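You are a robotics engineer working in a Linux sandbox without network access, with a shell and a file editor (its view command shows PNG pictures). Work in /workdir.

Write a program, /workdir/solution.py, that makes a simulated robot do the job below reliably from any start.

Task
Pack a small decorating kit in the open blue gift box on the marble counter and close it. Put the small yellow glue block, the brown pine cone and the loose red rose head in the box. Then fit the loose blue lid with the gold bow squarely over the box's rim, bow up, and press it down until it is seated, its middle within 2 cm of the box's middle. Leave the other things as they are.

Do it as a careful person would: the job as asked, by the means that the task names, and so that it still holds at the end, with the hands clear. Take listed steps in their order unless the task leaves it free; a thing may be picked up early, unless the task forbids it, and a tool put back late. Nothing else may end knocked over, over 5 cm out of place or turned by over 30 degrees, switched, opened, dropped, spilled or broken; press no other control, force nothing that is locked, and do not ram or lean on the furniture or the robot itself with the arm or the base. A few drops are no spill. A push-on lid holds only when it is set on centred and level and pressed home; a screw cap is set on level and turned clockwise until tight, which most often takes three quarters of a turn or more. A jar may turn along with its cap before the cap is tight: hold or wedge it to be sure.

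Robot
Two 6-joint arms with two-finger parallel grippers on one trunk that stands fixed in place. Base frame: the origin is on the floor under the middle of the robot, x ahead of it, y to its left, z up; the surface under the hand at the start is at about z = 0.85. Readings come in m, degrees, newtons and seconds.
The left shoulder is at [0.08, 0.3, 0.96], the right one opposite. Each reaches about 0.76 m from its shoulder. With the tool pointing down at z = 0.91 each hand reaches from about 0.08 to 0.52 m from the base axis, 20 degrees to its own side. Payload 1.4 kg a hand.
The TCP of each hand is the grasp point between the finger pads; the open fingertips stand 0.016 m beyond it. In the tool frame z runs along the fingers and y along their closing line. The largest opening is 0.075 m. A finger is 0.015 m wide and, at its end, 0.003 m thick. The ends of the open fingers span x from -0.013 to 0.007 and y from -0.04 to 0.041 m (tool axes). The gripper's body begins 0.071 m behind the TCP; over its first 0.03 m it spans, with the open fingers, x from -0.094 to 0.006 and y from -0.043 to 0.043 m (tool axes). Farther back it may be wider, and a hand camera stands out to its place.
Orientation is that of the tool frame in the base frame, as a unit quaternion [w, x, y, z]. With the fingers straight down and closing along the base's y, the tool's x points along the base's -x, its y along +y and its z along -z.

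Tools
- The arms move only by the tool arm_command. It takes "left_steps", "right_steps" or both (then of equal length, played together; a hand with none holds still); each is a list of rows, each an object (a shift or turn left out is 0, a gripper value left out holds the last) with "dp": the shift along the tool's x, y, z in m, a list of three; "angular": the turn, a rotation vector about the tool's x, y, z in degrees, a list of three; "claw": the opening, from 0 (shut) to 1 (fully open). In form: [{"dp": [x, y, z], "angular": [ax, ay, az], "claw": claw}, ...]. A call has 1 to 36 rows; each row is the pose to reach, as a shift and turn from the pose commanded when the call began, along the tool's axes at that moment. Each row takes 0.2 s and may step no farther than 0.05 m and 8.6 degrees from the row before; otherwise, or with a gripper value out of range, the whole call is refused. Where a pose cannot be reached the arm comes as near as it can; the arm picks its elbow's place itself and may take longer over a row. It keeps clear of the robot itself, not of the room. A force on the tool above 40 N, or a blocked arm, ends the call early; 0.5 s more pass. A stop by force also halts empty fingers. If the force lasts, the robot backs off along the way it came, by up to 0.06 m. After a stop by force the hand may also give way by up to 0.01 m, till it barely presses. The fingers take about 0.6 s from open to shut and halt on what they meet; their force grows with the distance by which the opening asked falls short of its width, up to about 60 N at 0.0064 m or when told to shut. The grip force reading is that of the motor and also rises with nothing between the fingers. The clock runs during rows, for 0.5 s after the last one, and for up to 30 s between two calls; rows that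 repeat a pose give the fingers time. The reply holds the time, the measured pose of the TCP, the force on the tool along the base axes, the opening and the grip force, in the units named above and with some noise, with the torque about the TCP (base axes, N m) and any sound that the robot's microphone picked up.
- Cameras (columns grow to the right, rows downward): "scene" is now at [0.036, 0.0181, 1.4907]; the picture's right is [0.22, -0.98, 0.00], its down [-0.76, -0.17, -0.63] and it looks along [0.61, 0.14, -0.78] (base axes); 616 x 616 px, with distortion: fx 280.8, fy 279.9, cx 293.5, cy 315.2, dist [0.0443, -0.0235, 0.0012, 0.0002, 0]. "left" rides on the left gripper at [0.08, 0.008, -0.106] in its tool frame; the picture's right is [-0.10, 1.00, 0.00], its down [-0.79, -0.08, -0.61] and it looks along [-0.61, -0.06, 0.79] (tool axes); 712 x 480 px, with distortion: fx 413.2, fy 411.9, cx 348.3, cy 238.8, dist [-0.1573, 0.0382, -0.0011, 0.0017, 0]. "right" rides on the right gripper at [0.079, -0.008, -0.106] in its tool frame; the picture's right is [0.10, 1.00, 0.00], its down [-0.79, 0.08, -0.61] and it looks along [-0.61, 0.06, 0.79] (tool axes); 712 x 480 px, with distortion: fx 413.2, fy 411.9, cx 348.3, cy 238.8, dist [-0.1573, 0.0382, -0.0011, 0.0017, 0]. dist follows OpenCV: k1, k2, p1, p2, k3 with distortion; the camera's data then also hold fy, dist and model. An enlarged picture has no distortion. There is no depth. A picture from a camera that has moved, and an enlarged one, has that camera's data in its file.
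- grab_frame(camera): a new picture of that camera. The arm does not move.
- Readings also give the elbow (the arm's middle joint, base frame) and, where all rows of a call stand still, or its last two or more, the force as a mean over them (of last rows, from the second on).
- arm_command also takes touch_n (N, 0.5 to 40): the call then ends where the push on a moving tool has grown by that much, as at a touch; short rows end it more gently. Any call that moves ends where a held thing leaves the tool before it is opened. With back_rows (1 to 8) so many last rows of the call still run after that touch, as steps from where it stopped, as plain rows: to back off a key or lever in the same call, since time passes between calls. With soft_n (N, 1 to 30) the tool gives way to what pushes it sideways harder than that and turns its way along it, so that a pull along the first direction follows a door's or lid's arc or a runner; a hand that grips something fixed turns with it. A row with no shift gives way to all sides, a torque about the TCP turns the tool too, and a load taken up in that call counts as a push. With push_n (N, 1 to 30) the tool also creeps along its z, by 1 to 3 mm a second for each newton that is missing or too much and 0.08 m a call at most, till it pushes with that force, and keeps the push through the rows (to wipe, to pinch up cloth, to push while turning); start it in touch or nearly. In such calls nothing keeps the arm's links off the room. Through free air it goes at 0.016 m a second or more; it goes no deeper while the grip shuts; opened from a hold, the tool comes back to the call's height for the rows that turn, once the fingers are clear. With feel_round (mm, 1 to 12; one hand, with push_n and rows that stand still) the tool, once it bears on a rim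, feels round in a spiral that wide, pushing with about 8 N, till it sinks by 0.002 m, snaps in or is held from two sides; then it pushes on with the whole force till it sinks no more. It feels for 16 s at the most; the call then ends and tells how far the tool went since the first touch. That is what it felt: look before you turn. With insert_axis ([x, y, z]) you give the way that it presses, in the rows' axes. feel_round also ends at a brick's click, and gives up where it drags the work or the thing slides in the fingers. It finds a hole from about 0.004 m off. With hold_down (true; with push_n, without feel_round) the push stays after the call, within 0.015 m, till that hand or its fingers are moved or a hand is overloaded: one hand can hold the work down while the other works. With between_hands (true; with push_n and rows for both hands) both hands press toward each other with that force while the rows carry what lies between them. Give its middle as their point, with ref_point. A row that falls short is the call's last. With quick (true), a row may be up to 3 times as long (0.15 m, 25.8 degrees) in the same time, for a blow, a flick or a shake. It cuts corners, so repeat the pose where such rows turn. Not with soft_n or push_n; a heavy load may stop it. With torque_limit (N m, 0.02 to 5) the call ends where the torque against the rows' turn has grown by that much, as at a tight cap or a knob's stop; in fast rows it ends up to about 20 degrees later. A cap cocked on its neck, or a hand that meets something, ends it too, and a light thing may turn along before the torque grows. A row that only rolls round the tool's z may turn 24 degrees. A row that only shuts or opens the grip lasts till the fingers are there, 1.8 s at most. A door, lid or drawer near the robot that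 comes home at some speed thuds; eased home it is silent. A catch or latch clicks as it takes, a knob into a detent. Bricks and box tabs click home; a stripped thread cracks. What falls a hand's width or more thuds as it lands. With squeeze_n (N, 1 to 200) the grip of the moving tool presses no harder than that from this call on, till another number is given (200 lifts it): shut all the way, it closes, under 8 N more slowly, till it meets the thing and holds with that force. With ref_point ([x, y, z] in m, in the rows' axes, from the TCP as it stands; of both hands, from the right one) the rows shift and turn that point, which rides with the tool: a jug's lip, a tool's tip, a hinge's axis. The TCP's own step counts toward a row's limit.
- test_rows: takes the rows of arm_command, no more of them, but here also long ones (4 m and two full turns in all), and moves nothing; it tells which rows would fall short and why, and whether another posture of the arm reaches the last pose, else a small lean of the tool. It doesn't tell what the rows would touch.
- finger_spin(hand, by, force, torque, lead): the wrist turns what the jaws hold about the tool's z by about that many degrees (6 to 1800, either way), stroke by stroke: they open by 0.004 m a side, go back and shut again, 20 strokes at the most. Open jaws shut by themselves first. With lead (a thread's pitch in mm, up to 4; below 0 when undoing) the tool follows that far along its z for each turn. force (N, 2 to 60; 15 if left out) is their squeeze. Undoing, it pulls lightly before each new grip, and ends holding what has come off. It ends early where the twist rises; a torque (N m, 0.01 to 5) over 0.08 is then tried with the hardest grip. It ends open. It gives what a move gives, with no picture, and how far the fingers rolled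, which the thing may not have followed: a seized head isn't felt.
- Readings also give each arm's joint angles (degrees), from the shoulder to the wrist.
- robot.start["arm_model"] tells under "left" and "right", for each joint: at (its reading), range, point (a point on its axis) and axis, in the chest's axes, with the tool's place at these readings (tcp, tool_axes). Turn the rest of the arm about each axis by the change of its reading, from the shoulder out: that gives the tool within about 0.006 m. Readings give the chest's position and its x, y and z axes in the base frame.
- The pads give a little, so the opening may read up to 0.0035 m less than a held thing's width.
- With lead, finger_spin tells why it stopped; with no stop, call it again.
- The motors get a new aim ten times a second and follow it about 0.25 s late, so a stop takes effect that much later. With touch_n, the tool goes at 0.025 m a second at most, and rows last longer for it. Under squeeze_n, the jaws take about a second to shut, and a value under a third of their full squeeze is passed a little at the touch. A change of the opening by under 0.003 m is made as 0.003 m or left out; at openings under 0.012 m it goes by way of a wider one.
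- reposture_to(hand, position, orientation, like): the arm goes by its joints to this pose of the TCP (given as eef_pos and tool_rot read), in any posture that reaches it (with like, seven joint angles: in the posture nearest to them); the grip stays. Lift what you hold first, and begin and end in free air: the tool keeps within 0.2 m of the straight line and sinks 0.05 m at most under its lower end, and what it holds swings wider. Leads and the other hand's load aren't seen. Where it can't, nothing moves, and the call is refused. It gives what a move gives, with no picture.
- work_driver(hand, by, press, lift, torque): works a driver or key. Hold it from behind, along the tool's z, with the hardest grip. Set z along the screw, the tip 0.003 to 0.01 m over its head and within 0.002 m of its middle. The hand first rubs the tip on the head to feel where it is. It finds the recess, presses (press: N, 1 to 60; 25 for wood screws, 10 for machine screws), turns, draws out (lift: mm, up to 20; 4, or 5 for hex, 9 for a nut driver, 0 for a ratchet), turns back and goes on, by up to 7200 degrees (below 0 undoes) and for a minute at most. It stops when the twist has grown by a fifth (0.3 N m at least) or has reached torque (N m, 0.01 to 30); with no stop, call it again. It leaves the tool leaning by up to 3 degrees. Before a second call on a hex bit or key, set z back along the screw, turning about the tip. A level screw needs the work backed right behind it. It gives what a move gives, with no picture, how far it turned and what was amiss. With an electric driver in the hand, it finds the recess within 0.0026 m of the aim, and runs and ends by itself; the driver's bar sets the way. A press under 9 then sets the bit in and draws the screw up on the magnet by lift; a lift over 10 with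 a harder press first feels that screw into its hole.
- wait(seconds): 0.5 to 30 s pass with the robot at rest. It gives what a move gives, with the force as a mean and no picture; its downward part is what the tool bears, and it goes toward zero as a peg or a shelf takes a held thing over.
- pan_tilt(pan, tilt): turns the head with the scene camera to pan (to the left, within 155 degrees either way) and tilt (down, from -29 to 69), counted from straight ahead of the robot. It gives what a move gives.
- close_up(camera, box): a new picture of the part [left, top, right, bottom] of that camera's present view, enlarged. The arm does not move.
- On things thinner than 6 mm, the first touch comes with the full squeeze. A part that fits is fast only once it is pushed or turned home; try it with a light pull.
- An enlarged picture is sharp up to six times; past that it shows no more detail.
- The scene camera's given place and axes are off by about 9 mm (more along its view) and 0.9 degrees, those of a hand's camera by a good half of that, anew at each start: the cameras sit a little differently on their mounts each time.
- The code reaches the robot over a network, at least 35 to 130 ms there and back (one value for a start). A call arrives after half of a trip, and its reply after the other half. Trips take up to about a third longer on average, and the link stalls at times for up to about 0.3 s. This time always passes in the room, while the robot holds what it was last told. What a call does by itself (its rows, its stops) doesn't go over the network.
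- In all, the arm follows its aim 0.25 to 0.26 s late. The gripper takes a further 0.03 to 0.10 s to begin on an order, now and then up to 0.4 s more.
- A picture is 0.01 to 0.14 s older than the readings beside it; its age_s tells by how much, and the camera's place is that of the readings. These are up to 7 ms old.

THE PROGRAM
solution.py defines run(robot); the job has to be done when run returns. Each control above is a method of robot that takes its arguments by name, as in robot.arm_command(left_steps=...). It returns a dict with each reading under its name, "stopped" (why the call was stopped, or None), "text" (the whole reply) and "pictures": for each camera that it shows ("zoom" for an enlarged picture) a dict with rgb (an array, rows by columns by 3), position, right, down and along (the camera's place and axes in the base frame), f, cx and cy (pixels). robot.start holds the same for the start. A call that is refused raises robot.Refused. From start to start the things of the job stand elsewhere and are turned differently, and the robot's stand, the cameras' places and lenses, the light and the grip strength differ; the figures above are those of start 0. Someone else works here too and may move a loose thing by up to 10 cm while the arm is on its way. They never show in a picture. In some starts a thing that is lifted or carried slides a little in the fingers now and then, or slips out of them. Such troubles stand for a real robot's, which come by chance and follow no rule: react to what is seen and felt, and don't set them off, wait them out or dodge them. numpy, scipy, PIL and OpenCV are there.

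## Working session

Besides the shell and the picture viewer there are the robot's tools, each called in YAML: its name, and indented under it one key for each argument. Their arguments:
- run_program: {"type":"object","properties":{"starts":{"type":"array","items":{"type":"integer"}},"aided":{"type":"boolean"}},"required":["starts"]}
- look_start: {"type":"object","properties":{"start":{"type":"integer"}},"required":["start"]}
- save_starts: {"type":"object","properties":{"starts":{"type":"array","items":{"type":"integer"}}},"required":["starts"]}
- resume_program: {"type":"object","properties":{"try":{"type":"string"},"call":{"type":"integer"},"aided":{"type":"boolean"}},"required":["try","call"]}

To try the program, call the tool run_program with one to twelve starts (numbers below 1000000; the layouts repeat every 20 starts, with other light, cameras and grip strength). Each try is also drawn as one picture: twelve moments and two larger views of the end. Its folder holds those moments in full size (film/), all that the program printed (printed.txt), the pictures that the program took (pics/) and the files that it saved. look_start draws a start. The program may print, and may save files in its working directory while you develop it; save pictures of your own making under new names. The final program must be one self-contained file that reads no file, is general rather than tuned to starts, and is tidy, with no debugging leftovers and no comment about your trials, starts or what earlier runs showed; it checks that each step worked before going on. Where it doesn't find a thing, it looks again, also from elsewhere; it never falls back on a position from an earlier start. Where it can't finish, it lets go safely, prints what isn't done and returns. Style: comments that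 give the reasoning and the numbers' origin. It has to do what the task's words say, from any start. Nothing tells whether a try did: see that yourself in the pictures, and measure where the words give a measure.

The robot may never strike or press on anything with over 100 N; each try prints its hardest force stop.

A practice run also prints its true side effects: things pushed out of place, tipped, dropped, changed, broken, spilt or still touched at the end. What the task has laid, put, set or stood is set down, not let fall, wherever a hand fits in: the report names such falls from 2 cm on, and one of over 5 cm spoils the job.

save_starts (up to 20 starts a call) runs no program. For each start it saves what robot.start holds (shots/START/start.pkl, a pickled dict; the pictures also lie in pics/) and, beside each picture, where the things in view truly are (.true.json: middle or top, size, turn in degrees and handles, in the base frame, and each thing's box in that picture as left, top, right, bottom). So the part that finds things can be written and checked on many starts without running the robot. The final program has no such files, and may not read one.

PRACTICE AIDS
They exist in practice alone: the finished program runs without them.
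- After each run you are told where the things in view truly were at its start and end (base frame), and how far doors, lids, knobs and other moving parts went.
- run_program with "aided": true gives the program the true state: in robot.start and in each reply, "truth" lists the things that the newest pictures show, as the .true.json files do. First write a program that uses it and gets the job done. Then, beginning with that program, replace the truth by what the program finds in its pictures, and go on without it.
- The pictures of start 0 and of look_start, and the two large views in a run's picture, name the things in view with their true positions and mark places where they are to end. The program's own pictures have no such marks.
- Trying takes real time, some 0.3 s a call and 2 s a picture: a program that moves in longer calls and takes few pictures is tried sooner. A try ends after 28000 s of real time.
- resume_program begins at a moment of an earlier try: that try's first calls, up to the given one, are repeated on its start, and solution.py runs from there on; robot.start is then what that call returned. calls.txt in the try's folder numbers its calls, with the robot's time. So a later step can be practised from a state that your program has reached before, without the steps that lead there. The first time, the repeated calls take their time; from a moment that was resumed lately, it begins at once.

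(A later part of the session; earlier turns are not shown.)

run_program:
  starts: [7,0,8,11,15,17,2,14]
  aided: true

```text
start 7: the program ran to its end; ended at 267 s after 146 calls; force stops 0; side effects: glue block on the floor; picture: runs/012_start7/film.png
truly, at the start (base frame, m): glue block middle [0.426, -0.257, 0.861], turned 108.0 degrees; gift box middle [0.513, 0.001, 0.898], turned -15.0 degrees; pine cone middle [0.463, -0.16, 0.878], turned 138.0 degrees; rose head middle [0.559, -0.213, 0.867], turned -25.0 degrees; box lid middle [0.607, 0.201, 0.876], turned -98.0 degrees; fallen leaf middle [0.689, 0.057, 0.852], turned -90.0 degrees; fern bunch middle [0.57, -0.582, 0.894], turned -90.0 degrees; fallen leaf middle [0.74, 0.035, 0.852], turned -40.0 degrees
truly, at the end (base frame, m): gift box middle [0.514, 0.005, 0.898], turned -14.0 degrees; pine cone middle [0.536, 0.04, 0.882], turned -149.0 degrees; rose head middle [0.538, -0.018, 0.871], turned 26.0 degrees; box lid middle [0.607, 0.201, 0.876], turned -98.0 degrees; rose petal middle [0.416, -0.613, 0.851], turned 110.0 degrees; fern bunch middle [0.57, -0.582, 0.894], turned -90.0 degrees; dye pail middle [0.529, -0.737, 0.925], turned -90.0 degrees; rose petal middle [0.672, 0.453, 0.852], turned -100.0 degrees
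truly, parts that move: blue tape dispenser roll turns from 0 (shut) to 360 (open) degrees: -0 at the start, -0 to -0 on the way, -0 at the end; blue small tape dispenser roll turns from 0 (shut) to 360 (open) degrees: -0 at the start, -0 to -0 on the way, -0 at the end
22 sz]   match rose head 0.55 1.0
[122 sz]   saw rose head [ 573.7 -222.4  850. ] 0.0 moved [ 0.  -0.2  0. ] miss [-0.3  0.   0. ]
[122 sz]   match rose head 0.8 1.0
[122 sz]   saw rose head [ 572.8 -222.4  850. ] 0.0 moved [-0.9  0.   0. ] miss [0.  0.4 0. ]
[122 sz]     TRUE rose head ([0.559, -0.213, 0.867], -25.0, 0, [0.85, 0.885]) est-true [13.8 -9.4  0. ]
[125 sz]   match rose head 0.55 1.0
[125 sz]   saw rose head [ 573.  -222.7  850. ] 0.0 moved [ 0.2 -0.3  0. ] miss [-0.6  0.3  0. ]
[125 sz]   match rose head 0.69 1.0
[125 sz]   saw rose head [ 573.1 -222.6  850. ] 0.0 moved [0.1 0.1 0. ] miss [ 0.3 -0.6  0. ]
[125 sz]     TRUE rose head ([0.559, -0.213, 0.867], -25.0, 0, [0.85, 0.885]) est-true [14.1 -9.6  0. ]
[126 sz]   err [-2.9 -1.9 -4.7 -3.5 14.1  3.9]
[129 sz]   err [ 0.1 -0.2  0.5  4.1  0.3  2.2]
[131 sz]   width 35.3 4.8
[134 sz]   match rose head 0.26 0.61
[134 sz]   match rose head 0.51 0.92
[134 sz]   saw rose head [ 525.9 -238.5  977.5] 0.2 moved [ 1.  -3.6  1.3] miss [ 0.8 -0.1  0. ]
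[134 sz]     TRUE rose head ([0.513, -0.229, 0.993], -25.0, 3, [0.974, 1.012]) est-true [ 12.5 -10.1   1.5]
[134 sz]   width 35.3
[134 sz] DROP rose head cost 1.4 uv [ 38.1 -14.8] turn/tip/bank [35.1 -0.9 -6. ] fall 2 tilt 27
[137 sz]   match gift box 0.82 1.0
[137 sz]   fit gift box 0.88 137
[137 sz]   MOVED gift box [ 1.1  3.4 -0.1] [ -0.7 -11.   -2.7   0.4  -0.3  -0.4]
[137 sz]   saw gift box [521.    1.3 850. ] -14.3 moved [1.1 3.3 0. ] miss [-0.   0.   0.   0.  -0.2  0. ]
[137 sz]   match gift box 0.49 0.73
[137 sz]   fit gift box 0.86 97
[137 sz]   saw gift box [521.    1.4 850. ] -14.3 moved [-0.  0.  0.] miss [ 0.1  0.1 -0.1 -0.2 -0.7 -0.2]
[137 sz]     TRUE gift box ([0.514, 0.005, 0.899], -14.0, 0, [0.85, 0.947]) est-true [ 7.  -3.6 -0.7]
[138 sz]   err [-0.5 -0.3 -1.8 -6.2 11.9  1. ]
[139 sz]   err [-0.7 -3.1 -2.5  1.4  2.2 -1.8] [-6.6, -2.8, 1.0] 35.3
[140 sz]     TRUE rose head ([0.541, -0.017, 0.872], 35.0, 7, [0.851, 0.892]) est-true [12.4 -1.3  0.8]
[140 sz]     TRUE gift box ([0.514, 0.005, 0.898], -14.0, 0, [0.85, 0.947]) est-true [ 7.  -3.6  0.3]
[145 sz]   match rose head 0.66 1.0
[145 sz]   saw rose head [553.1 -18.8 854. ] 60.6 moved [-1.9  0.4  0. ] miss [ 0. -0.  0.]
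[145 sz]   match rose head 0.0 0.0
[145 sz]     TRUE rose head ([0.538, -0.018, 0.871], 26.0, 0, [0.854, 0.889]) est-true [15.1 -0.8  0. ]
[146 sz] DONE [('lid', False), ('glue block', False), ('pine cone', np.True_), ('rose head', np.True_)]
[146 sz] real time 460 s

start 0: the program crashed; ended at 125 s after 74 calls; force stops 0; side effects: gift box is still touched; picture: runs/012_start0/film.png
truly, at the start (base frame, m): glue block middle [0.378, -0.189, 0.861], turned -106.0 degrees; gift box middle [0.434, 0.029, 0.898], turned -51.0 degrees; pine cone middle [0.533, -0.15, 0.878], turned 80.0 degrees; rose head middle [0.575, -0.233, 0.867], turned 114.0 degrees; box lid middle [0.483, 0.289, 0.876], turned 22.0 degrees; fern bunch middle [0.52, -0.582, 0.894], turned -90.0 degrees; rose petal middle [0.622, 0.453, 0.852], turned -100.0 degrees; fallen leaf middle [0.691, -0.059, 0.852], turned 60.0 degrees; fallen leaf middle [0.639, 0.057, 0.852], turned -90.0 degrees; fallen leaf middle [0.69, 0.035, 0.852], turned -40.0 degrees
truly, at the end (base frame, m): glue block middle [0.48, 0.055, 0.865], turned -47.0 degrees; gift box middle [0.448, 0.041, 0.898], turned -51.0 degrees; pine cone middle [0.575, -0.091, 0.864], turned -93.0 degrees; rose head middle [0.575, -0.233, 0.867], turned 114.0 degrees; box lid middle [0.483, 0.289, 0.876], turned 22.0 degrees; fallen leaf middle [0.639, 0.057, 0.852], turned -90.0 degrees; fallen leaf middle [0.69, 0.035, 0.852], turned -40.0 degrees; fallen leaf middle [0.691, -0.059, 0.852], turned 60.0 degrees; rose petal middle [0.622, 0.453, 0.852], turned -100.0 degrees; blue tape dispenser roll middle [0.806, 0.205, 0.921], turned to -0.0 degrees (shut 0.0, open 360.0); tape dispenser middle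 [0.804, 0.228, 0.893], turned -86.0 degrees; small tape dispenser middle [0.875, 0.035, 0.889], turned 2.0 degrees; blue small tape dispenser roll middle [0.896, 0.035, 0.914], turned to -0.0 degrees (shut 0.0, open 360.0)
truly, parts that move: blue tape dispenser roll turns from 0 (shut) to 360 (open) degrees: -0 at the start, -0 to -0 on the way, -0 at the end; blue small tape dispenser roll turns from 0 (shut) to 360 (open) degrees: -0 at the start, -0 to -0 on the way, -0 at the end
 est-true [-130.5   17.6  165.5]
[ 67 sz]   width 0.0
[ 67 sz] DROP pine cone cost 543.4 uv [-42.  42.] turn/tip/bank [-66.  12.  -6.] fall 12 tilt 43
[ 70 sz]   match gift box 0.64 0.82
[ 70 sz]   fit gift box 0.94 136
[ 70 sz]   saw gift box [427.   29.6 850. ] -50.1 moved [0. 0. 0.] miss [-0.2  0.2 -0.1  0.3 -0.  -0. ]
[ 70 sz]   match gift box 0.36 0.44
[ 70 sz]   fit gift box 0.26 23
[ 70 sz]     TRUE gift box ([0.434, 0.029, 0.899], -51.0, 0, [0.85, 0.947]) est-true [-7.   0.6 -0.7]
[ 71 sz]   err [ 1.2 -0.2 -1.3 -0.1  0.9 -0.2]
[ 72 sz]   err [ -25.2  -18.9  -60.6 -141.1  142.5  -12.3] [-5.0, -4.8, 11.8] 0.0
pine cone: the hand does not get down into the box
[ 73 sz] real time 225 s
Traceback (most recent call last):
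  File "solution.py", line 1564, in persist
    step()
    ~~~~^^
  File "solution.py", line 1370, in pack
    self.put(item.holder, item)
    ~~~~~~~~^^^^^^^^^^^^^^^^^^^
  File "solution.py", line 1422, in put
    raise Trouble("the hand does not get down into the box")
<run_path>.Trouble: the hand does not get down into the box

During handling of the above exception, another exception occurred:

Traceback (most recent call last):
  File "solution.py", line 1626, in run
    job = Job(robot); job.work()
                      ~~~~~~~~^^
  File "solution.py", line 1575, in work
    self.persist(partial(self.pack, item), item)
    ~~~~~~~~~~~~^^^^^^^^^^^^^^^^^^^^^^^^^^^^^^^^
  File "solution.py", line 1567, in persist
    self.recover()
    ~~~~~~~~~~~~^^
  File "solution.py", line 1557, in recover
    arm.move(self.planner(arm).way_out(), 0.012)
    ~~~~~~~~^^^^^^^^^^^^^^^^^^^^^^^^^^^^^^^^^^^^
  File "solution.py", line 761, in move
    stopped = self.send(np.r_[commands, commands[-1:]], **options)
  File "solution.py", line 732, in send
    self.reply = self.robot.arm_command(**{self.side + "_steps": rows}, **options)
                 ~~~~~~~~~~~~~~~~~~~~~~^^^^^^^^^^^^^^^^^^^^^^^^^^^^^^^^^^^^^^^^^^^
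  File "solution.py", line 1599, in call
    r = getattr(self._r, name)(**kw)
Refused: row 1 steps farther than a row can; nothing moved

start 8: the program ran to its end; ended at 311 s after 176 calls; force stops 0; side effects: none; picture: runs/012_start8/film.png
truly, at the start (base frame, m): glue block middle [0.369, 0.007, 0.861], turned -39.0 degrees; gift box middle [0.581, 0.001, 0.898], turned 94.0 degrees; pine cone middle [0.605, -0.156, 0.878], turned -53.0 degrees; rose head middle [0.514, -0.202, 0.867], turned 159.0 degrees; box lid middle [0.488, 0.329, 0.876], turned 161.0 degrees; fern bunch middle [0.52, -0.532, 0.894], turned -90.0 degrees; fallen leaf middle [0.639, 0.107, 0.852], turned -90.0 degrees; fallen leaf middle [0.69, 0.085, 0.852], turned -40.0 degrees; tape dispenser middle [0.804, 0.278, 0.893], turned -86.0 degrees; blue tape dispenser roll middle [0.806, 0.255, 0.921], turned to -0.0 degrees (shut 0.0, open 360.0)
truly, at the end (base frame, m): glue block middle [0.663, 0.023, 0.865], turned -86.0 degrees; gift box middle [0.623, -0.001, 0.898], turned 94.0 degrees; pine cone middle [0.61, 0.024, 0.868], turned -105.0 degrees; rose head middle [0.667, -0.022, 0.871], turned 177.0 degrees; box lid middle [0.488, 0.329, 0.876], turned 161.0 degrees; rose petal middle [0.366, -0.563, 0.851], turned 110.0 degrees; fern bunch middle [0.52, -0.532, 0.894], turned -90.0 degrees; dye pail middle [0.479, -0.687, 0.925], turned -90.0 degrees; rose petal middle [0.622, 0.503, 0.852], turned -100.0 degrees
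truly, parts that move: blue tape dispenser roll turns from 0 (shut) to 360 (open) degrees: -0 at the start, -0 to -0 on the way, -0 at the end; blue small tape dispenser roll turns from 0 (shut) to 360 (open) degrees: -0 at the start, -0 to -0 on the way, -0 at the end
 0.6 -3.8  6.8  2.1]
[154 sz]   width 26.7 6.8
[157 sz]   match rose head 0.0 0.0
[157 sz]   match rose head 0.56 0.89
[157 sz]   saw rose head [ 456.9 -214.7  974.2] 0.2 moved [-0.1 -0.3  0.2] miss [ 0.1 -0.  -0. ]
[157 sz]     TRUE rose head ([0.459, -0.222, 0.991], 153.0, 10, [0.97, 1.013]) est-true [-4.8  6.7  0. ]
[157 sz]   width 26.5
[157 sz] DROP rose head cost 13.1 uv [ 21.5 -30.1] turn/tip/bank [-24.1   8.8   2.8] fall 9 tilt 47
[160 sz]   match gift box 0.56 0.8
[160 sz]   fit gift box 0.83 85
[160 sz]   MOVED gift box [17.2  4.8  0.4] [ -9.7 -13.5 -41.8   1.8  -1.9  11. ]
[160 sz]   saw gift box [617.   12.2 850. ] 4.4 moved [17.6  4.9  0. ] miss [ 0.2  0.1 -0.   0.5 -0.3  0. ]
[160 sz]   match gift box 0.1 0.01
[160 sz]   fit gift box 0.63 57
[160 sz]     TRUE gift box ([0.623, 0.004, 0.898], 94.0, 0, [0.85, 0.947]) est-true [-6.   8.2  0.3]
rose head: the box has been moved
[162 sz]   match rose head 0.0 0.0
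solution.py:545: RuntimeWarning: divide by zero encountered in scalar divide
  slide = int(min(reach * view.focal[0] / norm(middle - view.pose[:3, 3]) / cell, 150)) + 1
[162 sz]   match rose head 0.0 0.0
[162 sz]     TRUE rose head ([0.61, -0.053, 1.011], -177.0, 20, [0.987, 1.036]) est-true [-9.3 10.2  1.1]
[162 sz]   width 26.5
[162 sz] DROP rose head cost 19.9 uv [ 34.  -24.2] turn/tip/bank [-29.3  15.6  13.4] fall 10 tilt 53
[165 sz]   match gift box 0.58 0.61
[165 sz]   fit gift box 0.71 70
[165 sz]   saw gift box [617.   12.2 850. ] 4.4 moved [-0.  0.  0.] miss [-0.  -0.1  0.2  0.3 -0.2  0. ]
[165 sz]   match gift box 0.0 0.0
[165 sz]   fit gift box 0.64 49
[165 sz]     TRUE gift box ([0.623, 0.004, 0.898], 94.0, 0, [0.85, 0.947]) est-true [-6.   8.2  0.3]
[166 sz]   err [-1.2  0.3  0.3 -4.3  3.1  2.2]
[167 sz]   err [ 0.2 -0.6 -2.4  3.5  0.2 -4.6] [0.5, 0.7, 2.1] 26.5
[168 sz]     TRUE rose head ([0.657, -0.023, 0.88], 176.0, 21, [0.854, 0.906]) est-true [-9.  10.5  1.3]
[168 sz]     TRUE gift box ([0.623, 0.004, 0.898], 94.0, 0, [0.85, 0.947]) est-true [-6.   8.2  0.3]
[173 sz]   match rose head 0.0 0.0
[173 sz]   match rose head 0.0 0.0
[173 sz]     TRUE rose head ([0.667, -0.022, 0.871], 177.0, 34, [0.843, 0.899]) est-true [-14.4  13.3   0. ]
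[174 sz]   match rose head 0.0 0.0
[176 sz]   match rose head 0.59 1.0
[176 sz]   saw rose head [655.4 -10.5 854. ] 22.5 moved [ 2.8 -1.8  0. ] miss [-0.   0.1  0. ]
[176 sz] DONE [('lid', False), ('glue block', np.True_), ('pine cone', False), ('rose head', True)]
[176 sz] real time 582 s

start 11: the program ran to its end; ended at 298 s after 172 calls; force stops 0; side effects: none; picture: runs/012_start11/film.png
truly, at the start (base frame, m): glue block middle [0.402, -0.074, 0.861], turned -170.0 degrees; gift box middle [0.446, 0.133, 0.898], turned 4.0 degrees; pine cone middle [0.502, -0.086, 0.878], turned -104.0 degrees; rose head middle [0.539, -0.183, 0.867], turned -168.0 degrees; box lid middle [0.425, 0.312, 0.876], turned 87.0 degrees; fern bunch middle [0.52, -0.532, 0.894], turned -90.0 degrees; fallen leaf middle [0.639, 0.107, 0.852], turned -90.0 degrees; fallen leaf middle [0.691, -0.009, 0.852], turned 60.0 degrees; fallen leaf middle [0.69, 0.085, 0.852], turned -40.0 degrees
truly, at the end (base frame, m): gift box middle [0.453, 0.131, 0.898], turned 3.0 degrees; box lid middle [0.454, 0.131, 0.947], turned -177.0 degrees; rose petal middle [0.366, -0.563, 0.851], turned 110.0 degrees; fern bunch middle [0.52, -0.532, 0.894], turned -90.0 degrees; dye pail middle [0.479, -0.687, 0.925], turned -90.0 degrees; rose petal middle [0.622, 0.503, 0.852], turned -100.0 degrees; bouquet in orange paper middle [0.076, -0.812, 1.093], turned -90.0 degrees
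truly, parts that move: blue tape dispenser roll turns from 0 (shut) to 360 (open) degrees: -0 at the start, -0 to -0 on the way, -0 at the end; blue small tape dispenser roll turns from 0 (shut) to 360 (open) degrees: -0 at the start, -0 to -0 on the way, -0 at the end
  -7.4 -110.6]
[138 sz] FIT costs [ 17.5   0.  432.8 565.4]
[140 sz]   match gift box 0.7 0.93
[140 sz]   fit gift box 0.75 66
[140 sz]   saw gift box [449.  125.1 850. ] 2.0 moved [0. 0. 0.] miss [-0.7 -0.4  0.2  0.1 -0.2 -0.1]
[140 sz]   fit lid 0.7 75
[140 sz]   saw lid [449.1 124.8 972.8] 92.2 moved [ 0.2  0.1 -0.4] miss [ 0.2  0.  -0.  -0.5  0.2 -0.5]
[140 sz]   rel [-0.2 -0.2 51.8 -0.2 -0.3  0.2] TRUE [ 1.   0.  51.5] 0.0 0
[142 sz]   match gift box 0.61 0.87
[142 sz]   fit gift box 0.75 78
[142 sz]   saw gift box [449.2 124.9 850. ] 1.9 moved [-0.1  0.   0. ] miss [-1.6 -0.4 -1.  -0.8  4.6  0.5]
[142 sz]   fit lid 0.74 60
[142 sz]   saw lid [440.  130.7 971.7] 91.4 moved [-0.8 -1.3 -0.4] miss [ 0.2  0.2  0.1 -0.3  0.1 -0.1]
[142 sz]   rel [-9.1  5.6 50.7 -5.4 -6.  -0.2] TRUE [-11.    8.   49.5] 0.0 8
[153 sz]   err [ 0.6 -1.5  1.1 -3.8 -8.7  0.9]
[159 sz]   match gift box 0.52 0.48
[159 sz]   fit gift box 0.81 25
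[160 sz]   match gift box 0.52 0.48
[160 sz]   fit gift box 0.84 27
[161 s]   search gift box [(0.38, [457.0, 126.0]), (0.34, [456.0, 118.0]), (0.31, [457.0, 95.0]), (0.29, [456.0, 88.0])]
[162 sz]   match gift box 0.52 0.47
[162 sz]   fit gift box 0.87 27
lid: the gift box is nowhere to be seen
[163 s]   search gift box [(0.38, [457.0, 126.0]), (0.34, [456.0, 118.0]), (0.31, [457.0, 95.0]), (0.29, [456.0, 88.0])]
[164 sz]   match gift box 0.52 0.47
[164 sz]   fit gift box 0.87 27
lid: the gift box is nowhere to be seen
[165 s]   search gift box [(0.38, [457.0, 126.0]), (0.34, [456.0, 118.0]), (0.31, [457.0, 95.0]), (0.29, [456.0, 88.0])]
[166 sz]   match gift box 0.52 0.47
[166 sz]   fit gift box 0.81 25
lid: the gift box is nowhere to be seen
[167 s]   search gift box [(0.38, [457.0, 126.0]), (0.34, [456.0, 118.0]), (0.31, [457.0, 95.0]), (0.29, [456.0, 88.0])]
[168 sz]   match gift box 0.52 0.47
[168 sz]   fit gift box 0.87 27
lid: the gift box is nowhere to be seen
[169 s]   search gift box [(0.38, [457.0, 126.0]), (0.34, [456.0, 118.0]), (0.31, [457.0, 95.0]), (0.29, [456.0, 88.0])]
[170 sz]   match gift box 0.52 0.47
[170 sz]   fit gift box 0.84 26
lid: the gift box is nowhere to be seen
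[171 s]   search gift box [(0.38, [457.0, 126.0]), (0.34, [456.0, 118.0]), (0.31, [457.0, 95.0]), (0.29, [456.0, 88.0])]
[172 sz]   match gift box 0.52 0.47
[172 sz]   fit gift box 0.87 27
lid: the gift box is nowhere to be seen
[172 sz] DONE [('lid', False), ('glue block', True), ('pine cone', True), ('rose head', np.True_)]
[172 sz] real time 555 s

start 15: the program ran to its end; ended at 194 s after 129 calls; force stops 0; side effects: rose head broken; picture: runs/012_start15/film.png
truly, at the start (base frame, m): glue block middle [0.475, -0.163, 0.861], turned 138.0 degrees; gift box middle [0.632, -0.056, 0.898], turned 0.0 degrees; pine cone middle [0.581, -0.2, 0.878], turned 54.0 degrees; rose head middle [0.449, -0.253, 0.867], turned -8.0 degrees; box lid middle [0.572, 0.167, 0.876], turned 129.0 degrees; fern bunch middle [0.57, -0.582, 0.894], turned -90.0 degrees; fallen leaf middle [0.689, 0.057, 0.852], turned -90.0 degrees; fallen leaf middle [0.74, 0.035, 0.852], turned -40.0 degrees
truly, at the end (base frame, m): glue block middle [0.66, -0.035, 0.865], turned 101.0 degrees; gift box middle [0.632, -0.056, 0.898], turned 0.0 degrees; rose head middle [0.623, -0.056, 0.871], turned 12.0 degrees; box lid middle [0.572, 0.167, 0.876], turned 129.0 degrees; rose petal middle [0.416, -0.613, 0.851], turned 110.0 degrees; fern bunch middle [0.57, -0.582, 0.894], turned -90.0 degrees; dye pail middle [0.529, -0.737, 0.925], turned -90.0 degrees; rose petal middle [0.672, 0.453, 0.852], turned -100.0 degrees
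truly, parts that move: blue small tape dispenser roll turns from 0 (shut) to 360 (open) degrees: -0 at the start, -0 to -0 on the way, -0 at the end; blue tape dispenser roll turns from 0 (shut) to 360 (open) degrees: -0 at the start, -0 to -0 on the way, -0 at the end
atch rose head 0.28 0.57
[108 sz]     TRUE rose head ([0.385, -0.249, 0.996], -7.0, 7, [0.976, 1.016]) est-true [  1.3 -10.5   0.8]
[108 sz]   width 20.8
[108 sz] DROP rose head cost 8.8 uv [-7.2 -3.7] turn/tip/bank [-18.4   1.2  -1.9] fall 12 tilt 36
[111 sz]   match gift box 0.84 0.92
[111 sz]   fit gift box 0.83 129
[111 sz]   saw gift box [631.  -64.1 850. ] -0.2 moved [-0. -0.  0.] miss [-0.   0.1  0.2 -0.1  0.1  0.1]
[111 sz]   match gift box 0.19 0.07
[111 sz]   fit gift box 0.6 62
[111 sz]     TRUE gift box ([0.632, -0.056, 0.898], 0.0, 0, [0.85, 0.947]) est-true [-1.  -8.1  0.3]
[112 sz]   err [  0.9   2.    6.1   6.2 -10.2  -5. ]
[113 sz]   err [ -3.6  -3.2  -7.8 -10.2  23.2   0.5] [-3.7, -2.8, 0.2] 20.4
[114 sz]     TRUE rose head ([0.622, -0.057, 0.886], 12.0, 3, [0.868, 0.905]) est-true [ 5.2 -7.   1.9]
[114 sz]     TRUE gift box ([0.632, -0.056, 0.898], 0.0, 0, [0.85, 0.947]) est-true [-1.  -8.1  0.3]
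[119 sz]   match rose head 0.22 0.16
[119 sz]   match rose head 0.0 0.0
[119 sz]     TRUE rose head ([0.623, -0.056, 0.871], 12.0, 1, [0.854, 0.889]) est-true [ 5.  -8.3  0. ]
[120 sz]   match rose head 0.22 0.16
[122 sz]   match rose head 0.22 0.16
[123 s]   search rose head [(0.0, [360.0, -440.0]), (0.0, [360.0, -360.0]), (0.0, [360.0, -280.0]), (0.0, [360.0, -200.0])]
rose head: the rose head is nowhere to be seen
[124 s]   search rose head [(0.0, [360.0, -440.0]), (0.0, [360.0, -360.0]), (0.0, [360.0, -280.0]), (0.0, [360.0, -200.0])]
rose head: the rose head is nowhere to be seen
[125 s]   search rose head [(0.0, [360.0, -440.0]), (0.0, [360.0, -360.0]), (0.0, [360.0, -280.0]), (0.0, [360.0, -200.0])]
rose head: the rose head is nowhere to be seen
[126 s]   search rose head [(0.0, [360.0, -440.0]), (0.0, [360.0, -360.0]), (0.0, [360.0, -280.0]), (0.0, [360.0, -200.0])]
rose head: the rose head is nowhere to be seen
[127 s]   search rose head [(0.0, [360.0, -440.0]), (0.0, [360.0, -360.0]), (0.0, [360.0, -280.0]), (0.0, [360.0, -200.0])]
rose head: the rose head is nowhere to be seen
[128 s]   search rose head [(0.0, [360.0, -440.0]), (0.0, [360.0, -360.0]), (0.0, [360.0, -280.0]), (0.0, [360.0, -200.0])]
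rose head: the rose head is nowhere to be seen
[129 s]   search rose head [(0.0, [360.0, -440.0]), (0.0, [360.0, -360.0]), (0.0, [360.0, -280.0]), (0.0, [360.0, -200.0])]
rose head: the rose head is nowhere to be seen
[129 s] DONE [('lid', False), ('glue block', np.True_), ('pine cone', False), ('rose head', False)]
[129 s] real time 355 s

start 17: the program ran to its end; ended at 185 s after 110 calls; force stops 0; side effects: none; picture: runs/012_start17/film.png
truly, at the start (base frame, m): glue block middle [0.504, -0.196, 0.861], turned 50.0 degrees; gift box middle [0.642, -0.047, 0.898], turned 94.0 degrees; pine cone middle [0.652, -0.165, 0.878], turned -126.0 degrees; rose head middle [0.617, -0.241, 0.867], turned 69.0 degrees; box lid middle [0.639, 0.144, 0.876], turned 166.0 degrees; fern bunch middle [0.62, -0.582, 0.894], turned -90.0 degrees; fallen leaf middle [0.739, 0.057, 0.852], turned -90.0 degrees
truly, at the end (base frame, m): glue block middle [0.662, -0.021, 0.865], turned 89.0 degrees; gift box middle [0.636, -0.049, 0.898], turned 94.0 degrees; pine cone middle [0.678, -0.081, 0.887], turned -161.0 degrees; rose head middle [0.638, -0.063, 0.871], turned 60.0 degrees; box lid middle [0.639, 0.144, 0.876], turned 166.0 degrees; rose petal middle [0.466, -0.613, 0.851], turned 110.0 degrees; fern bunch middle [0.62, -0.582, 0.894], turned -90.0 degrees; dye pail middle [0.579, -0.737, 0.925], turned -90.0 degrees; bouquet in orange paper middle [0.176, -0.862, 1.093], turned -90.0 degrees
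truly, parts that move: blue tape dispenser roll turns from 0 (shut) to 360 (open) degrees: -0 at the start, -0 to -0 on the way, -0 at the end; blue small tape dispenser roll turns from 0 (shut) to 360 (open) degrees: -0 at the start, -0 to -0 on the way, -0 at the end
 4, [0.968, 1.006]) est-true [4.1 4.9 0.3]
[ 89 sz]   width 30.2
[ 89 sz] DROP rose head cost 9.6 uv [  2.6 -13.4] turn/tip/bank [-19.6   0.4   7.7] fall 7 tilt 41
[ 92 sz]   match gift box 0.52 0.66
[ 92 sz]   fit gift box 0.79 84
[ 92 sz]   saw gift box [641.6 -40.3 850. ] 4.5 moved [0. 0. 0.] miss [-0.   0.3 -0.   0.3 -0.3  0. ]
[ 92 sz]   match gift box 0.24 0.24
[ 92 sz]   fit gift box 0.76 93
[ 92 sz]   saw gift box [641.5 -40.1 850. ] 4.4 moved [-0.2  0.2  0. ] miss [-0.2 -0.   0.   0.3 -0.9  0.3]
[ 92 sz]     TRUE gift box ([0.642, -0.047, 0.898], 94.0, 0, [0.85, 0.947]) est-true [-0.5  6.9  0.3]
[ 93 sz]   err [-1.2 -1.8 -0.6 -3.8  7.7  2.1]
[ 94 sz]   err [ 0.6 -0.4 -1.5 -1.3 -1.8 -1.2] [-7.2, -2.2, -0.3] 30.2
[ 95 sz]     TRUE rose head ([0.644, -0.062, 0.875], 64.0, 9, [0.853, 0.896]) est-true [0.5 6.9 2.2]
[ 95 sz]     TRUE gift box ([0.642, -0.047, 0.898], 94.0, 0, [0.85, 0.947]) est-true [-0.5  6.9  0.3]
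[100 sz]   match rose head 0.2 0.22
[100 sz]   match rose head 0.0 0.0
[100 sz]     TRUE rose head ([0.638, -0.063, 0.871], 60.0, 0, [0.854, 0.889]) est-true [ 6.4 10.2  0. ]
[101 sz]   match rose head 0.2 0.22
[103 sz]   match rose head 0.2 0.22
[104 s]   search rose head [(0.0, [360.0, -440.0]), (0.0, [360.0, -360.0]), (0.0, [360.0, -280.0]), (0.0, [360.0, -200.0])]
rose head: the rose head is nowhere to be seen
[105 s]   search rose head [(0.0, [360.0, -440.0]), (0.0, [360.0, -360.0]), (0.0, [360.0, -280.0]), (0.0, [360.0, -200.0])]
rose head: the rose head is nowhere to be seen
[106 s]   search rose head [(0.0, [360.0, -440.0]), (0.0, [360.0, -360.0]), (0.0, [360.0, -280.0]), (0.0, [360.0, -200.0])]
rose head: the rose head is nowhere to be seen
[107 s]   search rose head [(0.0, [360.0, -440.0]), (0.0, [360.0, -360.0]), (0.0, [360.0, -280.0]), (0.0, [360.0, -200.0])]
rose head: the rose head is nowhere to be seen
[108 s]   search rose head [(0.0, [360.0, -440.0]), (0.0, [360.0, -360.0]), (0.0, [360.0, -280.0]), (0.0, [360.0, -200.0])]
rose head: the rose head is nowhere to be seen
[109 s]   search rose head [(0.0, [360.0, -440.0]), (0.0, [360.0, -360.0]), (0.0, [360.0, -280.0]), (0.0, [360.0, -200.0])]
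rose head: the rose head is nowhere to be seen
[110 s]   search rose head [(0.0, [360.0, -440.0]), (0.0, [360.0, -360.0]), (0.0, [360.0, -280.0]), (0.0, [360.0, -200.0])]
rose head: the rose head is nowhere to be seen
[110 s] DONE [('lid', False), ('glue block', np.True_), ('pine cone', True), ('rose head', False)]
[110 s] real time 329 s

start 2: the program ran to its end; ended at 257 s after 148 calls; force stops 0; side effects: none; picture: runs/012_start2/film.png
truly, at the start (base frame, m): glue block middle [0.559, -0.182, 0.861], turned 152.0 degrees; gift box middle [0.485, 0.016, 0.898], turned -100.0 degrees; pine cone middle [0.623, -0.073, 0.878], turned -19.0 degrees; rose head middle [0.486, -0.205, 0.867], turned -35.0 degrees; box lid middle [0.594, 0.344, 0.876], turned 147.0 degrees; rose petal middle [0.416, -0.563, 0.851], turned 110.0 degrees; fern bunch middle [0.57, -0.532, 0.894], turned -90.0 degrees; rose petal middle [0.672, 0.503, 0.852], turned -100.0 degrees; fallen leaf middle [0.689, 0.107, 0.852], turned -90.0 degrees; fallen leaf middle [0.74, 0.085, 0.852], turned -40.0 degrees
truly, at the end (base frame, m): gift box middle [0.494, 0.011, 0.898], turned -99.0 degrees; box lid middle [0.493, 0.011, 0.947], turned 171.0 degrees; rose petal middle [0.416, -0.563, 0.851], turned 110.0 degrees; fern bunch middle [0.57, -0.532, 0.894], turned -90.0 degrees; dye pail middle [0.529, -0.687, 0.925], turned -90.0 degrees; bouquet in orange paper middle [0.126, -0.812, 1.093], turned -90.0 degrees; rose petal middle [0.672, 0.503, 0.852], turned -100.0 degrees
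truly, parts that move: blue tape dispenser roll turns from 0 (shut) to 360 (open) degrees: -0 at the start, -0 to -0 on the way, -0 at the end; blue small tape dispenser roll turns from 0 (shut) to 360 (open) degrees: -0 at the start, -0 to -0 on the way, -0 at the end
1 -0.  -0.1] miss [-0.2  0.2  0.  -0.4  0.2  0.1]
[122 sz]     TRUE lid ([0.59, 0.345, 0.916], 151.0, 1, [0.888, 0.944]) est-true [ -8.3   3.  -10.1]
[122 sz]   held vs plan [ -0.6  -0.3  -1.1 -27.9   2.4 -49.6]
[122 sz] FIT costs [ 27.7   0.  478.2 685.7]
[124 sz]   match gift box 0.48 0.76
[124 sz]   fit gift box 0.78 38
[124 sz]   saw gift box [480.5  19.  850. ] -9.8 moved [-0.  -0.1  0. ] miss [-0.3  0.9  1.   0.3 -0.3  0. ]
[124 sz]   fit lid 0.76 41
[124 sz]   saw lid [479.9  19.  971.4] 80.1 moved [-0.1  1.1  0.5] miss [-0.3  0.1 -0.2 -0.   0.4  0.4]
[124 sz]   rel [-0.3 -0.2 50.4  0.1  0.2 -0.1] TRUE [ 2.  -1.  48.5] 0.0 1
[126 sz]   match gift box 0.43 0.5
[126 sz]   fit gift box 0.54 48
[126 sz]   MOVED gift box [0.3 1.9 0.1] [-0.  -5.2  1.2 -5.5 -0.3 -0.9]
[126 sz]   saw gift box [480.5  20.8 850. ] -9.6 moved [0.3 1.6 0. ] miss [ 0.  -0.6  0.2 -5.6  0.4  0. ]
[126 sz]   fit lid 0.71 47
[126 sz]   saw lid [471.6  24.7 974.9] 79.2 moved [-2.2 -2.   0.9] miss [-0.2  0.4  0.3  1.8 -0.8  1.9]
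[126 sz]   rel [-8.8  4.  53.9 -8.  -4.9 -0.9] TRUE [-8.   8.  51.5] 0.0 9
[134 sz]   err [  1.1  -0.4   1.2   4.9 -10.3   2.9]
[140 sz]   match gift box 0.44 0.46
[140 sz]   fit gift box 0.84 27
[141 sz]   match gift box 0.44 0.46
[141 sz]   fit gift box 0.84 27
[142 s]   search gift box [(0.33, [497.0, 15.0]), (0.31, [497.0, 9.0]), (0.3, [486.0, 12.0]), (0.28, [487.0, 5.0])]
lid: the gift box is nowhere to be seen
[143 s]   search gift box [(0.33, [497.0, 15.0]), (0.31, [497.0, 9.0]), (0.3, [486.0, 12.0]), (0.28, [487.0, 5.0])]
lid: the gift box is nowhere to be seen
[144 s]   search gift box [(0.33, [497.0, 15.0]), (0.31, [497.0, 9.0]), (0.3, [486.0, 12.0]), (0.28, [643.0, -28.0])]
lid: the gift box is nowhere to be seen
[145 s]   search gift box [(0.33, [497.0, 15.0]), (0.31, [497.0, 9.0]), (0.3, [486.0, 12.0]), (0.28, [487.0, 5.0])]
lid: the gift box is nowhere to be seen
[146 s]   search gift box [(0.33, [497.0, 15.0]), (0.31, [497.0, 9.0]), (0.3, [486.0, 12.0]), (0.28, [487.0, 5.0])]
lid: the gift box is nowhere to be seen
[147 s]   search gift box [(0.33, [497.0, 15.0]), (0.31, [497.0, 9.0]), (0.3, [486.0, 12.0]), (0.28, [487.0, 5.0])]
lid: the gift box is nowhere to be seen
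[148 s]   search gift box [(0.33, [497.0, 15.0]), (0.31, [497.0, 9.0]), (0.3, [486.0, 12.0]), (0.28, [487.0, 5.0])]
lid: the gift box is nowhere to be seen
[148 s] DONE [('lid', False), ('glue block', True), ('pine cone', np.True_), ('rose head', np.True_)]
[148 s] real time 483 s

start 14: the program ran to its end; ended at 292 s after 171 calls; force stops 0; side effects: none; picture: runs/012_start14/film.png
truly, at the start (base frame, m): glue block middle [0.432, -0.177, 0.861], turned 156.0 degrees; gift box middle [0.558, -0.079, 0.898], turned 89.0 degrees; pine cone middle [0.546, -0.192, 0.878], turned 19.0 degrees; rose head middle [0.587, -0.261, 0.867], turned 99.0 degrees; box lid middle [0.477, 0.195, 0.876], turned 36.0 degrees; fern bunch middle [0.57, -0.632, 0.894], turned -90.0 degrees; fallen leaf middle [0.741, -0.109, 0.852], turned 60.0 degrees; fallen leaf middle [0.689, 0.007, 0.852], turned -90.0 degrees; fallen leaf middle [0.74, -0.015, 0.852], turned -40.0 degrees
truly, at the end (base frame, m): gift box middle [0.574, -0.075, 0.898], turned 90.0 degrees; box lid middle [0.574, -0.075, 0.947], turned 0.0 degrees; rose petal middle [0.416, -0.663, 0.851], turned 110.0 degrees; fern bunch middle [0.57, -0.632, 0.894], turned -90.0 degrees; dye pail middle [0.529, -0.787, 0.925], turned -90.0 degrees; rose petal middle [0.672, 0.403, 0.852], turned -100.0 degrees
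truly, parts that move: blue tape dispenser roll turns from 0 (shut) to 360 (open) degrees: -0 at the start, -0 to -0 on the way, -0 at the end; blue small tape dispenser roll turns from 0 (shut) to 360 (open) degrees: -0 at the start, -0 to -0 on the way, -0 at the end
1 sz]   saw lid [553.6 -76.6 976.1] -93.2 moved [-2.1  0.8  1.3] miss [ 0.  0. -0. -0.  0.  0.]
[141 sz]   rel [-8.8 -5.6 55.1  4.  -6.1 -1.9] TRUE [ -8.  -10.   51.5] 0.0 9
[150 sz]   err [  0.3   1.4   0.5  19.8   0.6 -14.2]
[151 sz] REPLY stopped in row 8 (right hand): the arm was blocked; the commanded pose is now the measured one ['stops so far: 1', 'stopped in row 8 (right hand): the arm was blocked; the commanded pose is now the measured one']
[152 sz] REPLY None ['stops so far: 1']
[153 sz] REPLY None ['stops so far: 1']
[154 sz] REPLY None ['stops so far: 1']
[155 sz] REPLY None ['stops so far: 1']
[156 sz]   match gift box 0.46 0.54
[156 sz]   fit gift box 0.76 25
[157 sz]   match gift box 0.46 0.54
[157 sz]   fit gift box 0.73 24
[158 s]   search gift box [(0.36, [580.0, -70.0]), (0.34, [571.0, -77.0]), (0.32, [573.0, -71.0]), (0.32, [565.0, -83.0])]
[159 sz]   match gift box 0.49 0.55
[159 sz]   fit gift box 0.79 26
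lid: the gift box is nowhere to be seen
[160 s]   search gift box [(0.36, [580.0, -70.0]), (0.34, [571.0, -77.0]), (0.33, [573.0, -71.0]), (0.32, [565.0, -83.0])]
[161 sz]   match gift box 0.49 0.55
[161 sz]   fit gift box 0.76 25
lid: the gift box is nowhere to be seen
[162 s]   search gift box [(0.36, [580.0, -70.0]), (0.34, [571.0, -77.0]), (0.32, [573.0, -71.0]), (0.32, [565.0, -83.0])]
[163 sz]   match gift box 0.49 0.55
[163 sz]   fit gift box 0.71 24
lid: the gift box is nowhere to be seen
[164 s]   search gift box [(0.36, [580.0, -70.0]), (0.34, [571.0, -77.0]), (0.33, [573.0, -71.0]), (0.32, [565.0, -83.0])]
[165 sz]   match gift box 0.49 0.55
[165 sz]   fit gift box 0.79 27
lid: the gift box is nowhere to be seen
[166 s]   search gift box [(0.36, [580.0, -70.0]), (0.34, [571.0, -77.0]), (0.33, [573.0, -71.0]), (0.32, [565.0, -83.0])]
[167 sz]   match gift box 0.49 0.55
[167 sz]   fit gift box 0.73 24
lid: the gift box is nowhere to be seen
[168 s]   search gift box [(0.36, [580.0, -70.0]), (0.34, [571.0, -77.0]), (0.33, [573.0, -71.0]), (0.32, [565.0, -83.0])]
[169 sz]   match gift box 0.49 0.55
[169 sz]   fit gift box 0.76 26
lid: the gift box is nowhere to be seen
[170 s]   search gift box [(0.36, [580.0, -70.0]), (0.34, [571.0, -77.0]), (0.32, [573.0, -71.0]), (0.32, [565.0, -83.0])]
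[171 sz]   match gift box 0.49 0.55
[171 sz]   fit gift box 0.76 26
lid: the gift box is nowhere to be seen
[171 sz] DONE [('lid', False), ('glue block', np.True_), ('pine cone', np.True_), ('rose head', np.True_)]
[171 sz] real time 570 s
```

```bash
cd /workdir
cat > tmp/pl.sh <<'EOF'
#!/bin/bash
# brief log of a run: pl.sh 012_start7 [from] [to]
f=/workdir/runs/$1/log.txt; [ -f $f ] || f=/workdir/runs/$1/printed.txt
grep -v "  fit \|  match \|  saw \|stops so far: [0-9]*'\]$" $f | awk -v a=${2:-0} -v b=${3:-9999} '{ if (match($0,/^\[ *[0-9]+/)) {n=substr($0,2,RLENGTH-1)+0}; if (n>=a && n<=b) print }' | cut -c1-${W:-170}
EOF
chmod +x tmp/pl.sh; tmp/pl.sh 012_start7 20 62; echo; tmp/pl.sh 012_start0 48 68
```

```text
[ 20 sz]     TRUE gift box ([0.513, 0.001, 0.898], -15.0, 0, [0.85, 0.947]) est-true [ 6.3 -3.1  0.3]
[ 20 sz] PICK glue block cost 0.2 3.3 width 71 tilt 28
[ 23 sz]     TRUE glue block ([0.426, -0.257, 0.861], 108.0, 0, [0.85, 0.872]) est-true [ 6.8 -3.2  0. ]
[ 26 sz]   MOVED glue block [70.3 -5.7  0. ] [ 16.8 -18.3   0.8]
[ 26 sz]     TRUE glue block ([0.495, -0.264, 0.861], 111.0, 0, [0.85, 0.872]) est-true [ 8.1 -1.9  0. ]
glue block: the glue block has been moved
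[ 29 sz] PICK glue block cost 0.2 2.8 width 74 tilt 28
[ 32 sz]     TRUE glue block ([0.495, -0.264, 0.861], 111.0, 0, [0.85, 0.872]) est-true [ 7.5 -1.8  0. ]
[ 35 sz]     TRUE glue block ([0.495, -0.264, 0.861], 111.0, 0, [0.85, 0.872]) est-true [ 7.8 -1.8  0. ]
[ 36 sz]   err [-2.4  0.  -3.1  4.   8.4  3.7]
[ 38 sz]   err [-0.6  0.1  0.1  0.7 -4.5  0.5]
[ 40 sz]   width 40.0 13.4
[ 41 sz] REPLY stopped in row 14 (right hand): the held thing left the tool; the commanded pose is now the measured one ['stopped in row 14 (right hand): the held thing l
glue block: the right arm stopped: stopped in row 14 (right hand): the held thing left the tool; the commanded pose is now the measured one
[ 44 sz]     TRUE glue block ([0.444, -0.272, 0.861], 105.0, 0, [0.85, 0.872]) est-true [  3.   -0.6 239.5]
[ 44 sz]   width 0.0
[ 44 sz] DROP glue block cost 2.7 uv [16.1 33.2] turn/tip/bank [44.5  4.  -4.9] fall 1 tilt 32
[ 47 sz]     TRUE gift box ([0.513, 0.001, 0.898], -15.0, 0, [0.85, 0.947]) est-true [ 7.3 -2.   0.3]
[ 48 sz]   err [  0.9   1.    3.6   5.2 -12.8  -0.7]
[ 49 sz]   err [-3.  -2.9 -8.1 -8.4 17.4  1.1] [-2.4, -1.6, 0.9] 0.0
[ 50 sz]     TRUE glue block ([0.444, -0.272, 0.861], 105.0, 0, [0.85, 0.872]) est-true [102.1 301.7  15.8]
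[ 50 sz]     TRUE gift box ([0.513, 0.001, 0.898], -15.0, 0, [0.85, 0.947]) est-true [ 7.3 -2.   0.3]
[ 55 sz]     TRUE glue block ([0.444, -0.272, 0.861], 105.0, 0, [0.85, 0.872]) est-true [103.4 302.3   4. ]
[ 59 s]   search glue block [(0.85, [455.0, -275.0]), (0.49, [463.0, -275.0]), (0.34, [581.0, -221.0]), (0.33, [359.0, -121.0])]
[ 60 sz] PICK glue block cost 0.2 2.9 width 73 tilt 28

[ 50 sz] PICK pine cone cost 0.1 2.0 width 75 tilt 11
[ 53 sz]     TRUE pine cone ([0.533, -0.15, 0.878], 80.0, 0, [0.85, 0.906]) est-true [-0.9 -1.   0. ]
[ 56 sz]     TRUE pine cone ([0.533, -0.15, 0.878], 80.0, 0, [0.85, 0.906]) est-true [-0.5 -0.8  0. ]
[ 57 sz]   err [-3.4 -2.1 -4.1 -7.1 20.8 -4.4]
[ 61 sz]   err [-4.3 -2.  -4.4 -7.3 20.7 -2.5]
[ 63 sz]   width 32.0 14.9
[ 64 sz] REPLY stopped in row 9 (right hand): the held thing left the tool; the commanded pose is now the measured one ['stopped in row 9 (right hand): the held thing lef
pine cone: the right arm stopped: stopped in row 9 (right hand): the held thing left the tool; the commanded pose is now the measured one
[ 67 sz]   MOVED pine cone [-87.8 101.1   0. ] [ 67.4 -42.7   0. ]
[ 67 sz]     TRUE pine cone ([0.575, -0.091, 0.864], -93.0, 102, [0.83, 0.898]) est-true [-130.5   17.6  165.5]
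[ 67 sz]   width 0.0
[ 67 sz] DROP pine cone cost 543.4 uv [-42.  42.] turn/tip/bank [-66.  12.  -6.] fall 12 tilt 43
```

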